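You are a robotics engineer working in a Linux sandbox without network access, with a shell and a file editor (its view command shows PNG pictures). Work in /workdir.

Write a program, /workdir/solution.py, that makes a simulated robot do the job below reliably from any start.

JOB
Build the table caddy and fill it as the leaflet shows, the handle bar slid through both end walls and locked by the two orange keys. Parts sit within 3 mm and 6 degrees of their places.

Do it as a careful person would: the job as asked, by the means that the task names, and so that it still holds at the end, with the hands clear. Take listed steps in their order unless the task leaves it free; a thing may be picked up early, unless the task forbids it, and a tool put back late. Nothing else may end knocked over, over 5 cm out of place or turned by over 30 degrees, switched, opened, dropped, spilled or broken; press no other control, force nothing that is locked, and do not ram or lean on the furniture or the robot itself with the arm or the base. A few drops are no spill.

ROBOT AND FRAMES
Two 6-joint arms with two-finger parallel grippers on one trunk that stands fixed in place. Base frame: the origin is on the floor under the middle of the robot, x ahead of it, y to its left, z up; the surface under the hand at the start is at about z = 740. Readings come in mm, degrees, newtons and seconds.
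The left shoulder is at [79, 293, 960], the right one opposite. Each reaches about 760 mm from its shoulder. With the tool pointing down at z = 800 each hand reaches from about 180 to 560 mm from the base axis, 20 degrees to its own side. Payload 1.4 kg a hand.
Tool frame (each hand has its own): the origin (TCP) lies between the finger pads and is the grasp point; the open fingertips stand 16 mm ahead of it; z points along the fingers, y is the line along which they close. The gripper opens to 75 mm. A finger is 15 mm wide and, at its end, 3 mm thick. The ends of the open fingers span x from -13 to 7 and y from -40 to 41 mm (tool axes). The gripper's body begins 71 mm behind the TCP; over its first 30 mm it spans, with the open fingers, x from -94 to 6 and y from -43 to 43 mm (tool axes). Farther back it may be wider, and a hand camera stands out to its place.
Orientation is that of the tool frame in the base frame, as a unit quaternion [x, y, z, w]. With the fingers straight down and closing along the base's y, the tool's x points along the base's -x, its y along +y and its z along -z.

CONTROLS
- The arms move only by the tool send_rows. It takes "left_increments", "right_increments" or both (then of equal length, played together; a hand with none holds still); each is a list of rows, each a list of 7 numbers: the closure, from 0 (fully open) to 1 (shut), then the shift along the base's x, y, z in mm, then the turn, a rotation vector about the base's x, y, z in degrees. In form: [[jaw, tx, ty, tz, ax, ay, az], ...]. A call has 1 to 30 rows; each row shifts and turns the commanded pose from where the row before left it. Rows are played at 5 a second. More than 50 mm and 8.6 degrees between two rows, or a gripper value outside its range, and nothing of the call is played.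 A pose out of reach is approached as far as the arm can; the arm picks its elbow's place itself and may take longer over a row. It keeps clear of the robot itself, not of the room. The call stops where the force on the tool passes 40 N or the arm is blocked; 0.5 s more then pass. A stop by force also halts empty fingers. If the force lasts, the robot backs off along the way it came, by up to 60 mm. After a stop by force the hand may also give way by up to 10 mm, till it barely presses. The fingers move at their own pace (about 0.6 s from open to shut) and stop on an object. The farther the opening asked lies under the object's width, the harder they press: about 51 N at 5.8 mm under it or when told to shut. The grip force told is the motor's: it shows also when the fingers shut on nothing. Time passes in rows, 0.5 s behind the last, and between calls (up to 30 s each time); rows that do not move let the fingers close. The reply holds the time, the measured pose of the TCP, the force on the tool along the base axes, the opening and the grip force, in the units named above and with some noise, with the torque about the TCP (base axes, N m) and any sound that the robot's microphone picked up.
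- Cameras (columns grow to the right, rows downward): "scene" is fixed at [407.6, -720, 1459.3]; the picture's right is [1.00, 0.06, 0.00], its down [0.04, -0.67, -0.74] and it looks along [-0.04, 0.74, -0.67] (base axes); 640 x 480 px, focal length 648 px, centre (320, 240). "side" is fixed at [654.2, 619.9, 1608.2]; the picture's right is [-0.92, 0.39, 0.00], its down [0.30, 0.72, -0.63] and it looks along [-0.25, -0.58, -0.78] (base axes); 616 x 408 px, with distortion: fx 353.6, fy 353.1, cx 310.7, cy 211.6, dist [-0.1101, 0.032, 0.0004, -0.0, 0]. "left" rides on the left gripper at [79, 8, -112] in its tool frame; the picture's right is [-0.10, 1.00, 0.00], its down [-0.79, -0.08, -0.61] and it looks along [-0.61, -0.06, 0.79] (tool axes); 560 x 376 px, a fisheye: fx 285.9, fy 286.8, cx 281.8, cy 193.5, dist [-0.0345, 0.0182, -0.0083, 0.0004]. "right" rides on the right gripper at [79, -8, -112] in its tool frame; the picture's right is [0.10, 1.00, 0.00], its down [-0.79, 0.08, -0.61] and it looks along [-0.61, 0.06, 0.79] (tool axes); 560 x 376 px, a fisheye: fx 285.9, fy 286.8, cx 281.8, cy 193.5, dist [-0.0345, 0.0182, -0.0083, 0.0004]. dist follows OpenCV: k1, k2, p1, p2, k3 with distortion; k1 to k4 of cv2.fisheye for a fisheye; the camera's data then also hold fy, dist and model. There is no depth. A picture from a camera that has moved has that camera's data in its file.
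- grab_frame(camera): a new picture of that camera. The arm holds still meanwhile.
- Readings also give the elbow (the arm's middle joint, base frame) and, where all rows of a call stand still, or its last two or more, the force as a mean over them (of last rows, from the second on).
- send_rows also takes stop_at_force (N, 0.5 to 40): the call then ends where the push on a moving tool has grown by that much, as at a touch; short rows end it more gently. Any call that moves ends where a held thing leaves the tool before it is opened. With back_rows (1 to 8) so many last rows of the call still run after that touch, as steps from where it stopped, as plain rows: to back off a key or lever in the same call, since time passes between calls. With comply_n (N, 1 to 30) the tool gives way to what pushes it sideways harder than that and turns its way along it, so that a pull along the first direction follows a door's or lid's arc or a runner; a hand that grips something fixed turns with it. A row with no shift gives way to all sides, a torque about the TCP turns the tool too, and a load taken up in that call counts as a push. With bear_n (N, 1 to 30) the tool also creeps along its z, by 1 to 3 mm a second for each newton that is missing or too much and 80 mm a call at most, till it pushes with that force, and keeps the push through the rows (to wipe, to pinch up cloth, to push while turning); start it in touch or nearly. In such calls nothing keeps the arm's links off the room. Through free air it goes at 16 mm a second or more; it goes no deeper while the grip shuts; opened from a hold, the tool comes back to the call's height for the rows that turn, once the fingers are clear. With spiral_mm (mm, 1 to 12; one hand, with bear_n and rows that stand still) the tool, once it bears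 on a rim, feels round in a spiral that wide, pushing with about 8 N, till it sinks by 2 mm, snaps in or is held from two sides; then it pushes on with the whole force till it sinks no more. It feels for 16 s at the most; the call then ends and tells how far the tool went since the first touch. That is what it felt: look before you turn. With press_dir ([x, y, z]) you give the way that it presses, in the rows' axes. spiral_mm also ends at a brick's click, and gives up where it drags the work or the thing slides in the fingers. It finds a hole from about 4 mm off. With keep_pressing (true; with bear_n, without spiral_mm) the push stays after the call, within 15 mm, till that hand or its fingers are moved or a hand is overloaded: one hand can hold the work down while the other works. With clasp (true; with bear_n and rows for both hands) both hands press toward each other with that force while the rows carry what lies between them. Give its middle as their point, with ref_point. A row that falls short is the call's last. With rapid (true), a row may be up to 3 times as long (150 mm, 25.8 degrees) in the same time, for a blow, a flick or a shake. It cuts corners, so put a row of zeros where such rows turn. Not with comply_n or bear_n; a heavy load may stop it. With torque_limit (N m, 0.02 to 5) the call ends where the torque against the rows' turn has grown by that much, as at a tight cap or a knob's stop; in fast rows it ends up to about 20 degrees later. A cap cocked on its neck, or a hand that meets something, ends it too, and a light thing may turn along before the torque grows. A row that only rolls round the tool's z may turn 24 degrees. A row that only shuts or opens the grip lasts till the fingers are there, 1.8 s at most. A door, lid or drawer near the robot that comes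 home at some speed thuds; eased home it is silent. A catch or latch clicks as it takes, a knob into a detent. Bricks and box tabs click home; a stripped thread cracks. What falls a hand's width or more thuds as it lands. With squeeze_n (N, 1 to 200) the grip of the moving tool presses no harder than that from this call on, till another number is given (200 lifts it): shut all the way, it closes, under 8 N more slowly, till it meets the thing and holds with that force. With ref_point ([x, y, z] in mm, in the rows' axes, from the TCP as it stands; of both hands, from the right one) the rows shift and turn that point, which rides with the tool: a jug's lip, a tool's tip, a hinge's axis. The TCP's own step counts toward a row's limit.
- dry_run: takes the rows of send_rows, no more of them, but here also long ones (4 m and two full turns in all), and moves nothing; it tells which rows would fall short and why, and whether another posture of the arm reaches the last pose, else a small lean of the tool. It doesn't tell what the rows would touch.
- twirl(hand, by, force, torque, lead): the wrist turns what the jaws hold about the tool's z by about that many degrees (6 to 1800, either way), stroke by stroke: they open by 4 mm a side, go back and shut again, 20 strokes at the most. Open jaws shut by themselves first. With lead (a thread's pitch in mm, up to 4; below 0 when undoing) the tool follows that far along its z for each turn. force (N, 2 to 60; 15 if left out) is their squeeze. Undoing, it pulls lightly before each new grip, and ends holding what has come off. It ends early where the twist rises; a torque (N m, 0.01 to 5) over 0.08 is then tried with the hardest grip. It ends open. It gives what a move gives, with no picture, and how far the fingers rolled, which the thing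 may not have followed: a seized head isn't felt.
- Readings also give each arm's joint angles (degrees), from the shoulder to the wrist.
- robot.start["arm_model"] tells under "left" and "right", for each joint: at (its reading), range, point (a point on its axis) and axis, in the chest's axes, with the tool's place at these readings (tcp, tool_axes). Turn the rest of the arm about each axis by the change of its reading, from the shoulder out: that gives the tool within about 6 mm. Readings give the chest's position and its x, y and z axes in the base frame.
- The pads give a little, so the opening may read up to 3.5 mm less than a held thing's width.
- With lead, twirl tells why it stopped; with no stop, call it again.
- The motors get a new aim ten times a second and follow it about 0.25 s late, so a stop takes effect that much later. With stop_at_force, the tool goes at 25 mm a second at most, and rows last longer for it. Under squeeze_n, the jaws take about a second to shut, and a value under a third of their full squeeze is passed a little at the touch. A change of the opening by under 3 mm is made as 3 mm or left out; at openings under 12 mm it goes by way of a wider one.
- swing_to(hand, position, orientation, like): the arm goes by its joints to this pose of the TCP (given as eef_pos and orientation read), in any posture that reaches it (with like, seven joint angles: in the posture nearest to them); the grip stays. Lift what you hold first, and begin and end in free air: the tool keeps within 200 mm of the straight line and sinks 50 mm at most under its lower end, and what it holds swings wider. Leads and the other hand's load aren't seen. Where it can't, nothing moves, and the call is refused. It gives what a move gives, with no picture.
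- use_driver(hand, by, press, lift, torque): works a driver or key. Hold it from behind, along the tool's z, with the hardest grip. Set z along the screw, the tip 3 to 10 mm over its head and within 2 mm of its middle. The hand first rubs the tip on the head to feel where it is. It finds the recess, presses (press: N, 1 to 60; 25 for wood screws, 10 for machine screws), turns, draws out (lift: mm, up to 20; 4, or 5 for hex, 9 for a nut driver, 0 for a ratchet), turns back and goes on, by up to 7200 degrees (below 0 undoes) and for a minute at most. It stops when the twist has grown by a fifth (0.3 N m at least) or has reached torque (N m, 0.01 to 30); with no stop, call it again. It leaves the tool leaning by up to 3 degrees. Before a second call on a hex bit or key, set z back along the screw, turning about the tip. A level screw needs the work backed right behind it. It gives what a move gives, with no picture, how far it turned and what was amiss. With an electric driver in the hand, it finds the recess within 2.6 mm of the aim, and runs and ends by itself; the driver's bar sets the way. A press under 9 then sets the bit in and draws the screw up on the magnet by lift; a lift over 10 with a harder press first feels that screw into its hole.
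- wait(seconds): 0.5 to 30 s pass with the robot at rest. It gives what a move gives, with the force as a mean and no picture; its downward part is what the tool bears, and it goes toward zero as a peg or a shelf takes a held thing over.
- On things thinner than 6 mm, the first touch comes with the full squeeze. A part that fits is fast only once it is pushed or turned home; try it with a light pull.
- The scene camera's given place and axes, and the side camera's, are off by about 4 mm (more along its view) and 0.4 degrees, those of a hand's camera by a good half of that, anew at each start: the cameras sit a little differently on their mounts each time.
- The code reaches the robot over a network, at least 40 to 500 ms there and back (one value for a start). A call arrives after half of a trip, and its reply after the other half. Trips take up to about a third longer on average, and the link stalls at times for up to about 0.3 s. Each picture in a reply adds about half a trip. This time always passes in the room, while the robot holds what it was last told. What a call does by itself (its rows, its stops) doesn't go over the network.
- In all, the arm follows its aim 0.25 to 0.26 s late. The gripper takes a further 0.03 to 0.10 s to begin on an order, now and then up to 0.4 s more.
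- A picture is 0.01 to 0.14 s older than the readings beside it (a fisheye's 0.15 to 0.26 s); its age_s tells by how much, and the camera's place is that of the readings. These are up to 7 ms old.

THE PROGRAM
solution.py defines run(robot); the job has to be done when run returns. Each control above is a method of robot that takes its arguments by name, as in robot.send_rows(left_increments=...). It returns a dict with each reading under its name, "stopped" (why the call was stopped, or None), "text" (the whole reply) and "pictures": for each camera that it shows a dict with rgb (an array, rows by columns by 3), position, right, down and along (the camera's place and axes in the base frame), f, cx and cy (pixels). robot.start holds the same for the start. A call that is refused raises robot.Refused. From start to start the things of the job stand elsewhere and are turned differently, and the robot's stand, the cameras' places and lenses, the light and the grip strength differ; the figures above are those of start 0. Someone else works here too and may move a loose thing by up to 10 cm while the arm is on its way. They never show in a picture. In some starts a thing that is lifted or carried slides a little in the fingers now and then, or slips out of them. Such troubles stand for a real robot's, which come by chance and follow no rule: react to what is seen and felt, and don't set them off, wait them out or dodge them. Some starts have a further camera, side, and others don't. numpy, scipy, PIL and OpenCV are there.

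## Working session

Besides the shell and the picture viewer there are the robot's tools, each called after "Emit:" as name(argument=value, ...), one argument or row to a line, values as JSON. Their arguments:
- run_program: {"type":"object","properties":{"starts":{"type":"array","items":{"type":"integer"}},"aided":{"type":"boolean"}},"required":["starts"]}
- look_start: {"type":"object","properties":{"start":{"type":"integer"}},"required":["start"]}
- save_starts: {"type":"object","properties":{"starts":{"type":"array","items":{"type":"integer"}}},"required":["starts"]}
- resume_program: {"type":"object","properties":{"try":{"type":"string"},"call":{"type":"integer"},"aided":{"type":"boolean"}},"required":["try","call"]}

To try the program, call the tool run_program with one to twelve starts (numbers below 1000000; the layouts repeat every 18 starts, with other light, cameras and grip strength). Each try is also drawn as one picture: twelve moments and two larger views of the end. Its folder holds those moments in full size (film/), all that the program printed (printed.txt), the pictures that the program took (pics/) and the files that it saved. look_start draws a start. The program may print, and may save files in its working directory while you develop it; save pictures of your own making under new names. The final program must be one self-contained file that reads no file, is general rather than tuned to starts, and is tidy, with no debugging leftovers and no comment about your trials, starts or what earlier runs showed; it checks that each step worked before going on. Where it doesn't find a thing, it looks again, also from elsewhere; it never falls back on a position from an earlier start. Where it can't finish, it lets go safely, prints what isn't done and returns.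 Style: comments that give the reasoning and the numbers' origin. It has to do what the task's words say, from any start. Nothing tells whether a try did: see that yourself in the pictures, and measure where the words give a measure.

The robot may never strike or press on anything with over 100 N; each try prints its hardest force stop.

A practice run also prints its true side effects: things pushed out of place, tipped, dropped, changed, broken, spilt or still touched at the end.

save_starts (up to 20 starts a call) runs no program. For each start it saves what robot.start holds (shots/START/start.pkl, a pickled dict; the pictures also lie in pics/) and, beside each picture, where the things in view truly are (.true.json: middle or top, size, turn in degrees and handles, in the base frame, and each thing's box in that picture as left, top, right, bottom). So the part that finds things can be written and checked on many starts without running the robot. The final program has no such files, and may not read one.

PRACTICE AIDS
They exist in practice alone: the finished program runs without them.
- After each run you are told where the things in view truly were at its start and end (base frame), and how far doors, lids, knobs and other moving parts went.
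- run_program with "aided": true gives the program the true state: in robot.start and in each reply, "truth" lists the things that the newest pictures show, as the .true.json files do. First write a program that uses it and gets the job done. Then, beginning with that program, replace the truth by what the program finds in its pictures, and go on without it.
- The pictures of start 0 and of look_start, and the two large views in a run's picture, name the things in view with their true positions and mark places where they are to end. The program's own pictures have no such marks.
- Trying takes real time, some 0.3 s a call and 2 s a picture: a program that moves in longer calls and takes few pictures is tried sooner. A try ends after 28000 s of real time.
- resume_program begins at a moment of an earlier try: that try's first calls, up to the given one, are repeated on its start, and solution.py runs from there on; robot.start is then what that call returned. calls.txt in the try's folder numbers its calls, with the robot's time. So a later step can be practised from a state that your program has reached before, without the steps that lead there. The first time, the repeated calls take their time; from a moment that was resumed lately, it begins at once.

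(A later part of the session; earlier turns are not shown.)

View /workdir/tmp/o.png

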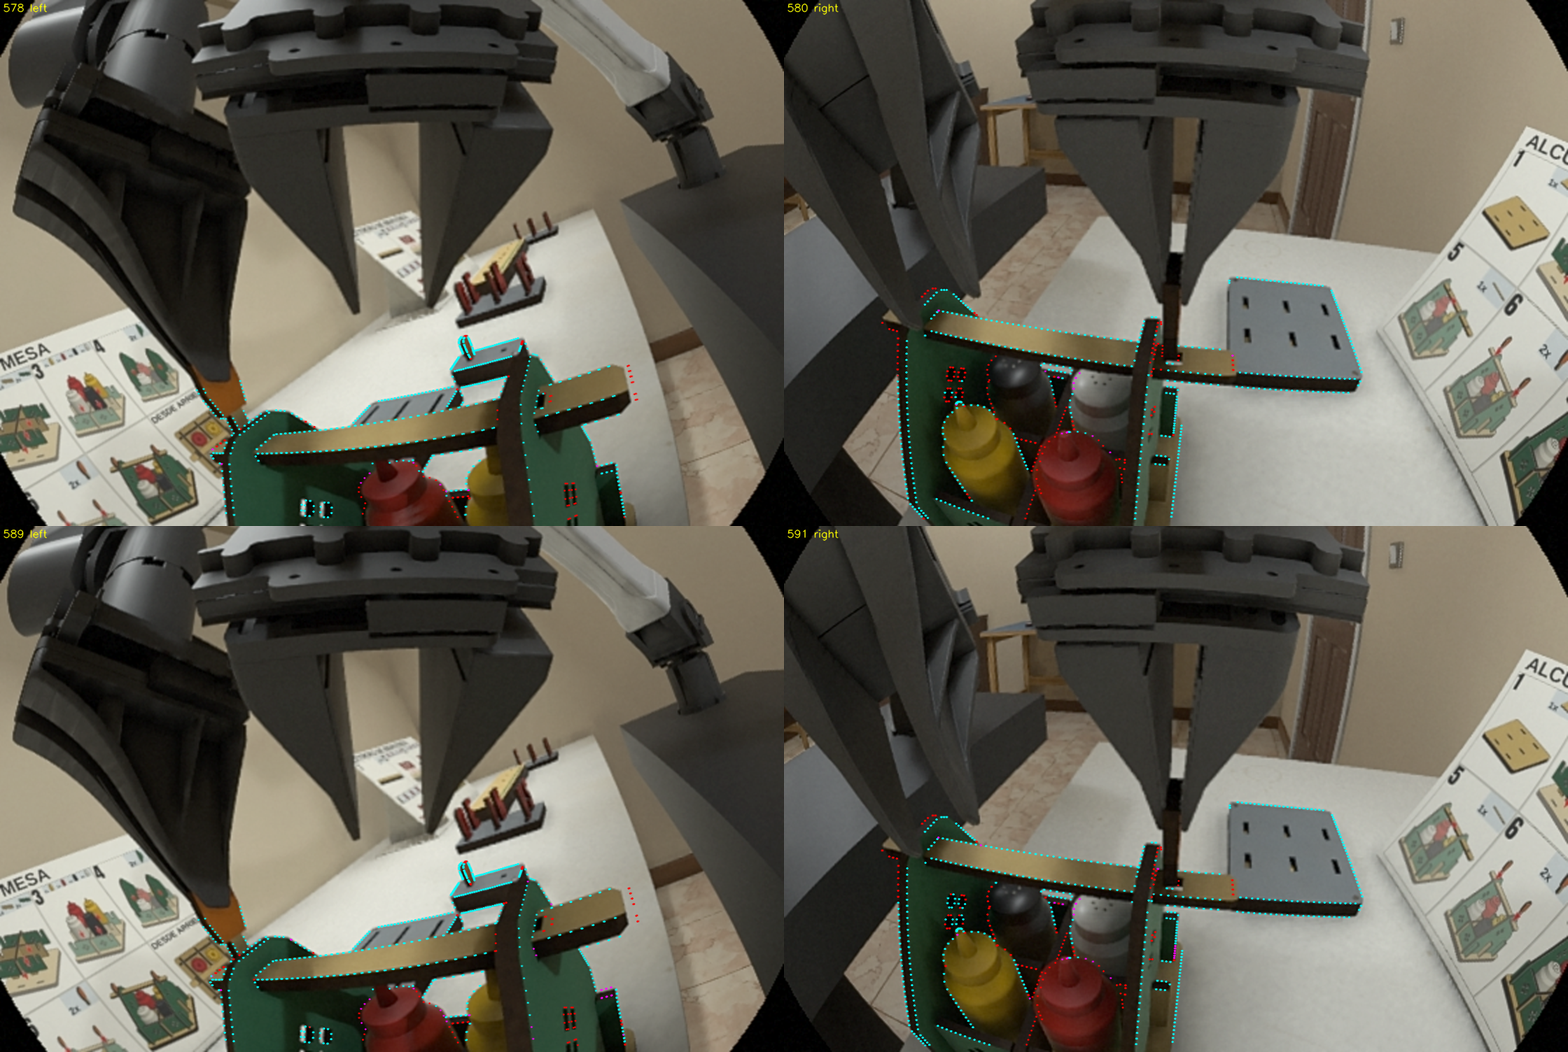

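```bash
cd /workdir; wc -l dev/*.py; cat solution.py; ls tmp | head -100; ls runs | tail -20; free -m; df -h /workdir
```

```text
    39 dev/basic.py
    31 dev/cam.py
   129 dev/harness.py
    41 dev/kin.py
   103 dev/s00_math.py
   256 dev/s10_shapes.py
   224 dev/s20_view.py
   158 dev/s25_find.py
    91 dev/s30_chain.py
   224 dev/s40_belief.py
   149 dev/s50_hand.py
   213 dev/s60_plan.py
   192 dev/s70_shop.py
   194 dev/s75_scout.py
   204 dev/s80_hold.py
   104 dev/s81_salvage.py
   200 dev/s82_site.py
   284 dev/s85_build.py
    31 dev/tools.py
  2867 total
import sys; sys.path.insert(0,'/workdir/dev')
from harness import *
@main
def run(robot):
    B.run(robot)
__pycache__
a.png
b.png
body.py
bp.py
c6.py
cal.pk
cal1.py
cal2.py
cal3.py
ctl.py
dbg.py
dev_028
dev_032
drops.py
dry.py
e1.py
e2.py
e3.py
ed.py
ek.py
ek2.py
ek3.py
f1.py
f1.txt
f2.py
f2.txt
fake.py
fd.py
fd2.py
fd3.py
fd4.py
fd5.py
fd6.py
fing.pk
fing.py
fing2.py
fk2.py
fl.py
fr.py
full.py
full_old.py
fv.py
g1.py
geo.pkl
geo.py
judge.py
lay.py
leaf.py
m.png
m.py
mont.py
mv.py
mv2.py
mv3.pk
mv3.py
mv4.py
o.png
o1
o1.txt
o2
o2.txt
pk.py
pl.py
q.py
s85_old.py
scenes0.png
scenes1.png
st.py
st2.py
sum.py
sv.py
sv2.py
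t028.txt
t1.py
t2.py
truth.py
027_start6
027_start7
028_start10
028_start11
028_start3
028_start6
028_start8
028_start9
029_start0
030_start0
031_start20
031_start21
031_start22
031_start23
032_start12
032_start13
032_start14
032_start15
032_start16
032_start17
               total        used        free      shared  buff/cache   available
Mem:            3984         316        3730          13         122        3667
Swap:              0           0           0
Filesystem      Size  Used Avail Use% Mounted on
/dev/vda        252G   11G   72G  13% /
```

```bash
cd /workdir; cat dev/s00_math.py dev/s10_shapes.py
```

```text
import numpy as np
import cv2
from scipy.spatial import ConvexHull
from scipy.spatial.transform import Rotation

# ---------------------------------------------------------------- poses (4 x 4, mm; angles in degrees)

X, Y, Z = np.eye(3)
DOWN = np.diag([-1.0, 1.0, -1.0])   # the tool's axes with the fingers straight down


def turn(vector):
    """Rotation matrix of a rotation vector in radians."""
    angle = np.sqrt(vector[0] ** 2 + vector[1] ** 2 + vector[2] ** 2)
    if angle < 1e-12:
        return np.eye(3)
    x, y, z = vector[0] / angle, vector[1] / angle, vector[2] / angle
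    k = np.array([[0, -z, y], [z, 0, -x], [-y, x, 0]])
    return np.eye(3) + np.sin(angle) * k + (1 - np.cos(angle)) * (k @ k)


def rot(axis, degrees):
    return turn(np.radians(degrees) * np.asarray(axis, float))


def rotvec(r):
    """Rotation vector (radians) of a rotation matrix."""
    v = np.array([r[2, 1] - r[1, 2], r[0, 2] - r[2, 0], r[1, 0] - r[0, 1]]) / 2
    sine, cosine = np.sqrt(v @ v), (r[0, 0] + r[1, 1] + r[2, 2] - 1) / 2
    if cosine < -0.99:
        return Rotation.from_matrix(r).as_rotvec()
    return v if sine < 1e-9 else v * np.arctan2(sine, cosine) / sine


def pose(place=(0, 0, 0), r=None):
    t = np.eye(4)
    t[:3, 3] = place
    if r is not None:
        t[:3, :3] = r
    return t


def level(x, y, z, yaw=0.0):
    return pose((x, y, z), rot(Z, yaw))


def inv(t):
    return pose(-t[:3, :3].T @ t[:3, 3], t[:3, :3].T)


def put(t, points):
    return np.asarray(points, float) @ t[:3, :3].T + t[:3, 3]


def put_all(places, points):
    """The same points put at each of many poses."""
    return np.einsum("nij,bj->nbi", places[:, :3, :3], points) + places[:, None, :3, 3]


def shifted(t, by):
    return pose(t[:3, 3] + by, t[:3, :3])


def yaw_of(t):
    return np.degrees(np.arctan2(t[1, 0], t[0, 0]))


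def wrap(degrees, period=360.0):
    return (degrees + period / 2) % period - period / 2


def unit(v):
    return v / (np.linalg.norm(v, axis=-1, keepdims=True) + 1e-12)


def gap(a, b):
    """Shift (mm) and rotation vector (degrees) that lead from pose a to pose b."""
    return b[:3, 3] - a[:3, 3], np.degrees(rotvec(b[:3, :3] @ a[:3, :3].T))


def blend(a, b, share):
    shift, spin = gap(a, b)
    return pose(a[:3, 3] + share * shift, turn(np.radians(share * spin)) @ a[:3, :3])


def nudge(six):
    """The pose that shifts by six[:3] (mm) and turns by six[3:] (degrees)."""
    return pose(six[:3], turn(np.radians(six[3:])))


def nudges(sixes):
    places = np.tile(np.eye(4), (len(sixes), 1, 1))
    places[:, :3, :3], places[:, :3, 3] = Rotation.from_rotvec(sixes[:, 3:], degrees=True).as_matrix(), sixes[:, :3]
    return places


def twists(t):
    """Columns: how space moves (shift at the origin, turn) for each of nudge's six numbers at pose t."""
    r, g = t[:3, :3], np.zeros((6, 6))
    g[:3, :3] = r
    g[3:, 3:] = np.radians(r)
    g[:3, 3:] = np.cross(t[:3, 3], g[3:, 3:].T).T
    return g
from s00_math import *

# ---------------------------------------------------------------- the parts' shapes

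# Paints. CUT: the dark laser-cut edges; HIDDEN: the robot itself.
NOTHING, GREEN, WOOD, ORANGE, GREY, CUT, RED, YELLOW, BLACK, WHITE, HIDDEN = range(11)


class Shape:
    """What all shapes share: their convex hull, to keep clear of. Axes: the frame they are drawn in."""
    axes, marks = np.eye(4), None

    def wrap_up(self, corners):
        self.corners = np.array(corners, float)
        self.box = np.array([self.corners.min(0), self.corners.max(0)])
        self.faces = np.unique(ConvexHull(self.corners).equations.round(6), axis=0)
        self.slants = self.faces[np.abs(self.faces[:, :3]).max(1) < 0.999]

    def distance(self, points):
        """A close lower bound on each point's distance from the hull; negative inside."""
        beyond = np.maximum(self.box[0] - points, points - self.box[1])
        far = np.linalg.norm(np.maximum(beyond, 0), axis=1) + np.minimum(beyond.max(1), 0)
        return np.maximum(far, (points @ self.slants[:, :3].T + self.slants[:, 3]).max(1, initial=-np.inf))

    def crossings(self, eye, rays):
        """Which rays pass through the box, and where they enter and leave it along each axis."""
        ends = (self.box[:, None] - eye) / np.where(np.abs(rays) < 1e-9, 1e-9, rays)
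        enter, leave = ends.min(0), ends.max(0)
        near = np.flatnonzero((enter.max(1) < leave.min(1)) & (leave.min(1) > 0))
        return near, enter[near], leave[near]


class Plate(Shape):
    """An outline with holes, cut from a sheet that spans low..high along its normal."""

    def __init__(self, loops, low, high, paint, upright=False, bare_below=-1e9, step=3.0):
        self.low, self.high, self.paint, self.bare_below = low, high, paint, bare_below
        self.axes = pose(r=np.c_[X, Z, -Y] if upright else np.eye(3))
        self.loops = []
        for i, loop in enumerate(loops):   # material lies to the left of each side
            loop = np.array(loop, float)
            area = np.sum(loop[:, 0] * np.roll(loop[:, 1], -1) - loop[:, 1] * np.roll(loop[:, 0], -1))
            self.loops.append(loop if (area > 0) == (i == 0) else loop[::-1])
        self.start = np.vstack(self.loops)
        self.side = np.vstack([np.roll(loop, -1, 0) - loop for loop in self.loops])
        self.wrap_up([(*corner, height) for corner in self.loops[0] for height in (low, high)])
        self.mask = np.zeros(np.int32((self.box[1, 1::-1] - self.box[0, 1::-1]) * 8 + 2), np.uint8)
        cv2.fillPoly(self.mask, [np.int32(np.round((loop - self.box[0, :2]) * 128)) for loop in self.loops], 1, shift=4)
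        self.marks = self._edge_marks(step)

    def _edge_marks(self, step):
        """Points along all edges: place, direction, the two faces' normals, the first face's paint."""
        marks = []
        for index, (start, side) in enumerate(zip(self.start, self.side)):
            length = np.linalg.norm(side)
            if length < 4:
                continue
            count = max(2, int(length / step))
            along = np.r_[side / length, 0]
            for share in (1 + (length - 2) * (np.arange(count) + 0.5) / count) / length:
                a, b = start + share * side
                paint = WOOD if b < self.bare_below else self.paint
                for height, sign in ((self.low, -1), (self.high, 1)):
                    marks.append([a, b, height, *along, 0, 0, sign, along[1], -along[0], 0, paint, index])
        outward = unit(np.c_[self.side[:, 1], -self.side[:, 0]])[:len(self.loops[0])]
        for corner, after, before in zip(self.loops[0], outward, np.roll(outward, 1, 0)):
            if before[0] * after[1] - before[1] * after[0] > 0.05:
                for share in (0.35, 0.65):
                    height = self.low + share * (self.high - self.low)
                    marks.append([*corner, height, 0, 0, 1, *before, 0, *after, 0, CUT, -1])
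        return np.array(marks)

    def cast(self, eye, rays):
        """Distance and paint at which each ray (in the plate's axes) meets the plate."""
        far, paint = np.full(len(rays), np.inf), np.zeros(len(rays), int)
        near, enter, leave = self.crossings(eye, rays)
        if len(near) == 0:
            return far, paint
        d, enter, leave = rays[near, :2], enter[:, 2], leave[:, 2]
        spot = eye[:2] + enter[:, None] * d
        cell = np.int32(np.clip(np.round((spot - self.box[0, :2]) * 8), -1, np.array(self.mask.shape[::-1]) - 1))
        on_face = (self.mask[cell[:, 1], cell[:, 0]] > 0) & (cell.min(1) >= 0) & (enter > 0)
        far[near[on_face]] = enter[on_face]
        paint[near[on_face]] = np.where(spot[on_face, 1] < self.bare_below, WOOD, self.paint)
        near, d, enter, leave = near[~on_face], d[~on_face], enter[~on_face], leave[~on_face]
        offset = self.start - eye[:2]
        det = np.outer(d[:, 0], self.side[:, 1]) - np.outer(d[:, 1], self.side[:, 0])
        det[det == 0] = 1e-12
        t = (offset[:, 0] * self.side[:, 1] - offset[:, 1] * self.side[:, 0]) / det
        share = (np.outer(d[:, 1], offset[:, 0]) - np.outer(d[:, 0], offset[:, 1])) / det
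        hit = (share >= 0) & (share <= 1) & (t > np.maximum(enter, 0)[:, None]) & (t < leave[:, None])
        far[near] = np.where(hit, t, np.inf).min(1, initial=np.inf)
        paint[near] = np.where(np.isfinite(far[near]), CUT, NOTHING)
        return far, paint


class Lump(Shape):
    """A convex solid."""

    def __init__(self, corners, paint=HIDDEN):
        self.paint = paint
        self.wrap_up(corners)

    def cast(self, eye, rays):
        far = np.full(len(rays), np.inf)
        near = self.crossings(eye, rays)[0]
        slope = rays[near] @ self.faces[:, :3].T
        t = -(self.faces[:, :3] @ eye + self.faces[:, 3]) / np.where(slope == 0, 1e-12, slope)
        enter, leave = np.where(slope < 0, t, -np.inf).max(1), np.where(slope < 0, np.inf, t).min(1)
        far[near] = np.where((enter < leave) & (enter > 0), enter, np.inf)
        return far, np.where(np.isfinite(far), self.paint, NOTHING)

    def outline_marks(self, step=3.0):
        """Points along all edges, in Plate's form; they show where one of the edge's two faces is turned away."""
        hull, marks = ConvexHull(self.corners), []
        for i, others in enumerate(hull.neighbors):
            for j in others[others > i]:
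                if hull.equations[i, :3] @ hull.equations[j, :3] < 0.9999:
                    a, b = self.corners[np.intersect1d(hull.simplices[i], hull.simplices[j])]
                    count = max(1, round(np.linalg.norm(b - a) / step))
                    marks += [[*(a + (b - a) * (k + 0.5) / count), *unit(b - a), *hull.equations[i, :3], *hull.equations[j, :3],
                               self.paint, -1] for k in range(count)]
        return np.array(marks)


class Bottle(Shape):
    """A stack of convex round pieces, each given by (radius, height) pairs. The second is the cap."""

    def __init__(self, profiles, paint):
        self.profiles, self.paint = profiles, paint
        ring = np.radians(np.arange(0, 360, 15))
        self.pieces = [Lump([(r * np.cos(a), r * np.sin(a), z) for r, z in profile for a in ring], paint) for profile in profiles]
        self.marks = np.vstack([piece.outline_marks(4.0) for piece in self.pieces])
        self.wrap_up(np.vstack([piece.corners for piece in self.pieces]))

    def cast(self, eye, rays):
        far = np.min([piece.cast(eye, rays)[0] for piece in self.pieces], 0)
        return far, np.where(np.isfinite(far), self.paint, NOTHING)

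    def distance(self, points):
        radius, height = np.hypot(points[:, 0], points[:, 1]), points[:, 2]
        beyond = np.array([[radius - max(r for r, _ in profile), np.maximum(profile[0][1] - height, height - profile[-1][1])]
                           for profile in self.profiles])
        return (np.linalg.norm(np.maximum(beyond, 0), axis=1) + np.minimum(beyond.max(1), 0)).min(0)


class Balls(Shape):
    """An arm, as far as it hides things."""

    def __init__(self, centres, radii):
        self.centres, self.radii = centres, radii

    def cast(self, eye, rays):
        along = rays @ (self.centres - eye).T
        inside = self.radii ** 2 - np.sum((self.centres - eye) ** 2, 1) + along ** 2
        enter = along - np.sqrt(np.maximum(inside, 0))
        far = np.where((inside > 0) & (enter > 0), enter, np.inf).min(1)
        return far, np.where(np.isfinite(far), HIDDEN, NOTHING)


def oblong(x, y, width, height):
    return [(x + i * width / 2, y + j * height / 2) for i, j in ((-1, -1), (1, -1), (1, 1), (-1, 1))]


def rounded(width, height, radius):
    arcs = [(np.array(corner), np.radians(180 + 90 * i + np.array([0, 22.5, 45, 67.5, 90])))
            for i, corner in enumerate(oblong(0, 0, width - 2 * radius, height - 2 * radius))]
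    return np.vstack([corner + radius * np.c_[np.cos(a), np.sin(a)] for corner, a in arcs])


def notches(mouth, root):
    """The three chamfered notches along an edge, from -x to +x."""
    half, lead = SLOT / 2, np.sign(root - mouth) * 2.5
    shape = [(-half - 1.5, mouth), (-half, mouth + lead), (-half, root), (half, root), (half, mouth + lead), (half + 1.5, mouth)]
    return [(x + dx, z) for x in (-PITCH, 0, PITCH) for dx, z in shape]


def diamonds(x, z, spread, size):
    return [[(x + i * spread + k * size, z + j * spread + m * size) for k, m in ((1, 0), (0, 1), (-1, 0), (0, -1))]
            for i, j in ((1, 0), (0, 1), (-1, 0), (0, -1))]


def mirrored(half):
    return half + [(-x, z) for x, z in half[::-1]]


# Sizes in mm, measured from close pictures of the parts. Walls have x along them, z up and their
# origin in the middle of the edge that stands on the base.
PITCH, SLOT = 56.0, 6.4       # between the walls; width of a notch for the 6 mm sheet
BAR_Z, KEY_X = 125.3, 62.8    # the bar's slot over the base; the keys' holes from the bar's middle
TABS = [(x + dx, z) for x in (-28, 28) for dx, z in ((-10, 0), (-10, -7), (-9, -9), (9, -9), (10, -7), (10, 0))]
TABBED = [(-70, 0)] + TABS + [(70, 0), (70, 48)] + notches(48, 23.7)[::-1] + [(-70, 48)]
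SIDE_WALL = Plate([TABBED] + diamonds(-28, 24, 7, 4.3) + diamonds(28, 24, 7, 4.3), -3, 3, GREEN, True, -0.01)
DIVIDER = Plate([TABBED], -3, 3, WOOD, True)
CROSS = Plate([[(-70, 0)] + notches(0, 24.3) + [(70, 0), (70, 48), (-70, 48)]], -3, 3, WOOD, True)
END_WALL = Plate([notches(0, 24.3) + mirrored([(70, 0), (70, 56), (20, 133), (12, 138)]), oblong(0, BAR_Z, 16.6, 6.6)]
                 + diamonds(0, 82, 8.5, 5.3), -3, 3, GREEN, True)
BAR = Plate([mirrored([(86, -8), (89, -7), (89, 7), (86, 8)]), oblong(-KEY_X, 0, 6.6, 7.6), oblong(KEY_X, 0, 6.6, 7.6)],
            -3, 3, WOOD)
KEY = Plate([mirrored([(2.5, -17), (3.5, -15), (3.5, 0), (7, 0), (10, 12), (10, 26), (6, 30)])], -3, 3, ORANGE, True, -0.01, 2)
BASE = Plate([rounded(150, 150, 8)] + [oblong(x, y, 20.4, 6.3) for x in (-28, 28) for y in (-PITCH, 0, PITCH)], -12, 0, WOOD)
LEFT_RACK = Plate([rounded(160, 125, 6)], -18, 0, GREY, step=5)
RIGHT_RACK = Plate([rounded(170, 125, 6)], -18, 0, GREY, step=5)
KEY_BLOCK = Plate([rounded(50, 90, 6)], -24, 0, GREY)
CRADLE = Lump([(x, y, z) for x in (-54, 54) for y in (-19, 19) for z in (-18, -6)])   # under the bar
SHAKER = [[(19, 0), (21, 2.5), (21, 60), (16, 66)], [(17, 66), (17, 75.5), (12, 79.5), (5, 81)]]
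SQUEEZER = [[(19, 0), (21, 2.5), (21, 68), (14, 76)], [(15, 76), (15, 84.5), (4, 86)], [(4, 86), (1.5, 102)]]

# The gripper in tool axes. Each finger is a wedge with a gusset toward -x; y counts from its pad.
FINGER = np.array([(8, -1, 17), (8, 4, 17), (-14, -1, 17), (-14, 4, 17), (8, 0, -71), (8, 25, -60), (8, 25, -71),
                   (-92, 0, -71), (-92, 0, -62), (-92, 9, -71)], float)
FINGERS = [Lump(FINGER * (1, side, 1)) for side in (1, -1)]
PALM = Lump([(x, y, z) for x in (-94, 8) for y in (-44, 44) for z in (-64, -105)])
WRIST = Lump([(x, y, z) for x in (-78, -10) for y in (-34, 34) for z in (-105, -210)])
TIP = np.array([(5.5, 0, 15.5), (-5, 0, 15.5), (5.5, 3.1, 15.5), (-5, 3.1, 15.5), (-18.9, 0, 0), (-28, 0, -14), (7, 0, -14), (7, 7.1, -14)])


def fingertip(side):
    """The exact end of a finger. Its own camera sees it, which tells how that camera sits."""
    tip = Lump(TIP * (1, side, 1), BLACK)
    tip.marks = tip.outline_marks(1.5)
    tip.marks = tip.marks[tip.marks[:, 2] > -12]
    return tip


def hand_bodies(tool, opening):
    return [(PALM, tool), (WRIST, tool)] + [(finger, tool @ pose((0, side * opening / 2, 0))) for finger, side in zip(FINGERS, (1, -1))]


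# The same as balls (x, y, z, radius), to plan moves with.
FINGER_BALLS = np.array([(3.5, 1.5, 13.5, 2), (3.5, 2, 7, 3), (3, 3, -1, 4), (3, 3, -8, 4), (2, 4, -16, 6), (0, 7, -30, 9), (-2, 12, -50, 13),
                         (-3.5, 2, 6, 3), (-7, 3, -3, 4), (-11, 3, -15, 5), (-17, 4, -30, 6), (-28, 4, -48, 8),
                         # closely spaced along the gusset's edge, which may come down on a wall's top
                         (-3.5, 1.5, 13.5, 2), (-8, 1.5, 9.5, 2.5), (-12, 1.5, 5, 2.5), (-16, 1.5, 0.5, 2.5), (-19.5, 1.5, -4.5, 2.5),
                         (-22.5, 1.5, -9.5, 2.5), (-25.5, 1.5, -15, 3), (-29, 2, -21, 4), (-34, 2, -28, 5), (-41, 2, -36, 5),
                         (-49, 3, -45, 6), (-59, 3, -53, 6), (-70, 4, -61, 8), (-86, 4, -65, 8)])
BODY_BALLS = np.array([(x, y, -84, 18) for x in (-82, -57, -32, -6) for y in (-32, 0, 32)]
                      + [(-44, 0, -120, 37), (88, 0, -120, 22), (55, 0, -126, 13), (20, 0, -132, 13)], float)


def hand_balls(opening):
    finger = FINGER_BALLS + (0, opening / 2, 0, 0)
    return np.vstack([finger, finger * (1, -1, 1, 1), BODY_BALLS])


def skin(shape, step=16.0):
    """Small balls all over a carried part."""
    if isinstance(shape, Bottle):
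        return np.array([(x, y, z, 10) for x, y in oblong(0, 0, 16, 16) for z in (9, 28, 47, 64)])
    loop = shape.loops[0][ConvexHull(shape.loops[0]).vertices]
    rim = np.vstack([np.linspace(a, b, int(np.ceil(np.linalg.norm(b - a) / step)), endpoint=False)
                     for a, b in zip(loop, np.roll(loop, -1, 0))])
    rim = np.vstack([rim, (rim[::2] + rim.mean(0)) / 2])
    half = (shape.high - shape.low) / 2
    rim = rim - half * unit(rim - rim.mean(0))
    return np.c_[put(shape.axes, np.c_[rim, np.full(len(rim), shape.low + half)]), np.full(len(rim), half)]
```

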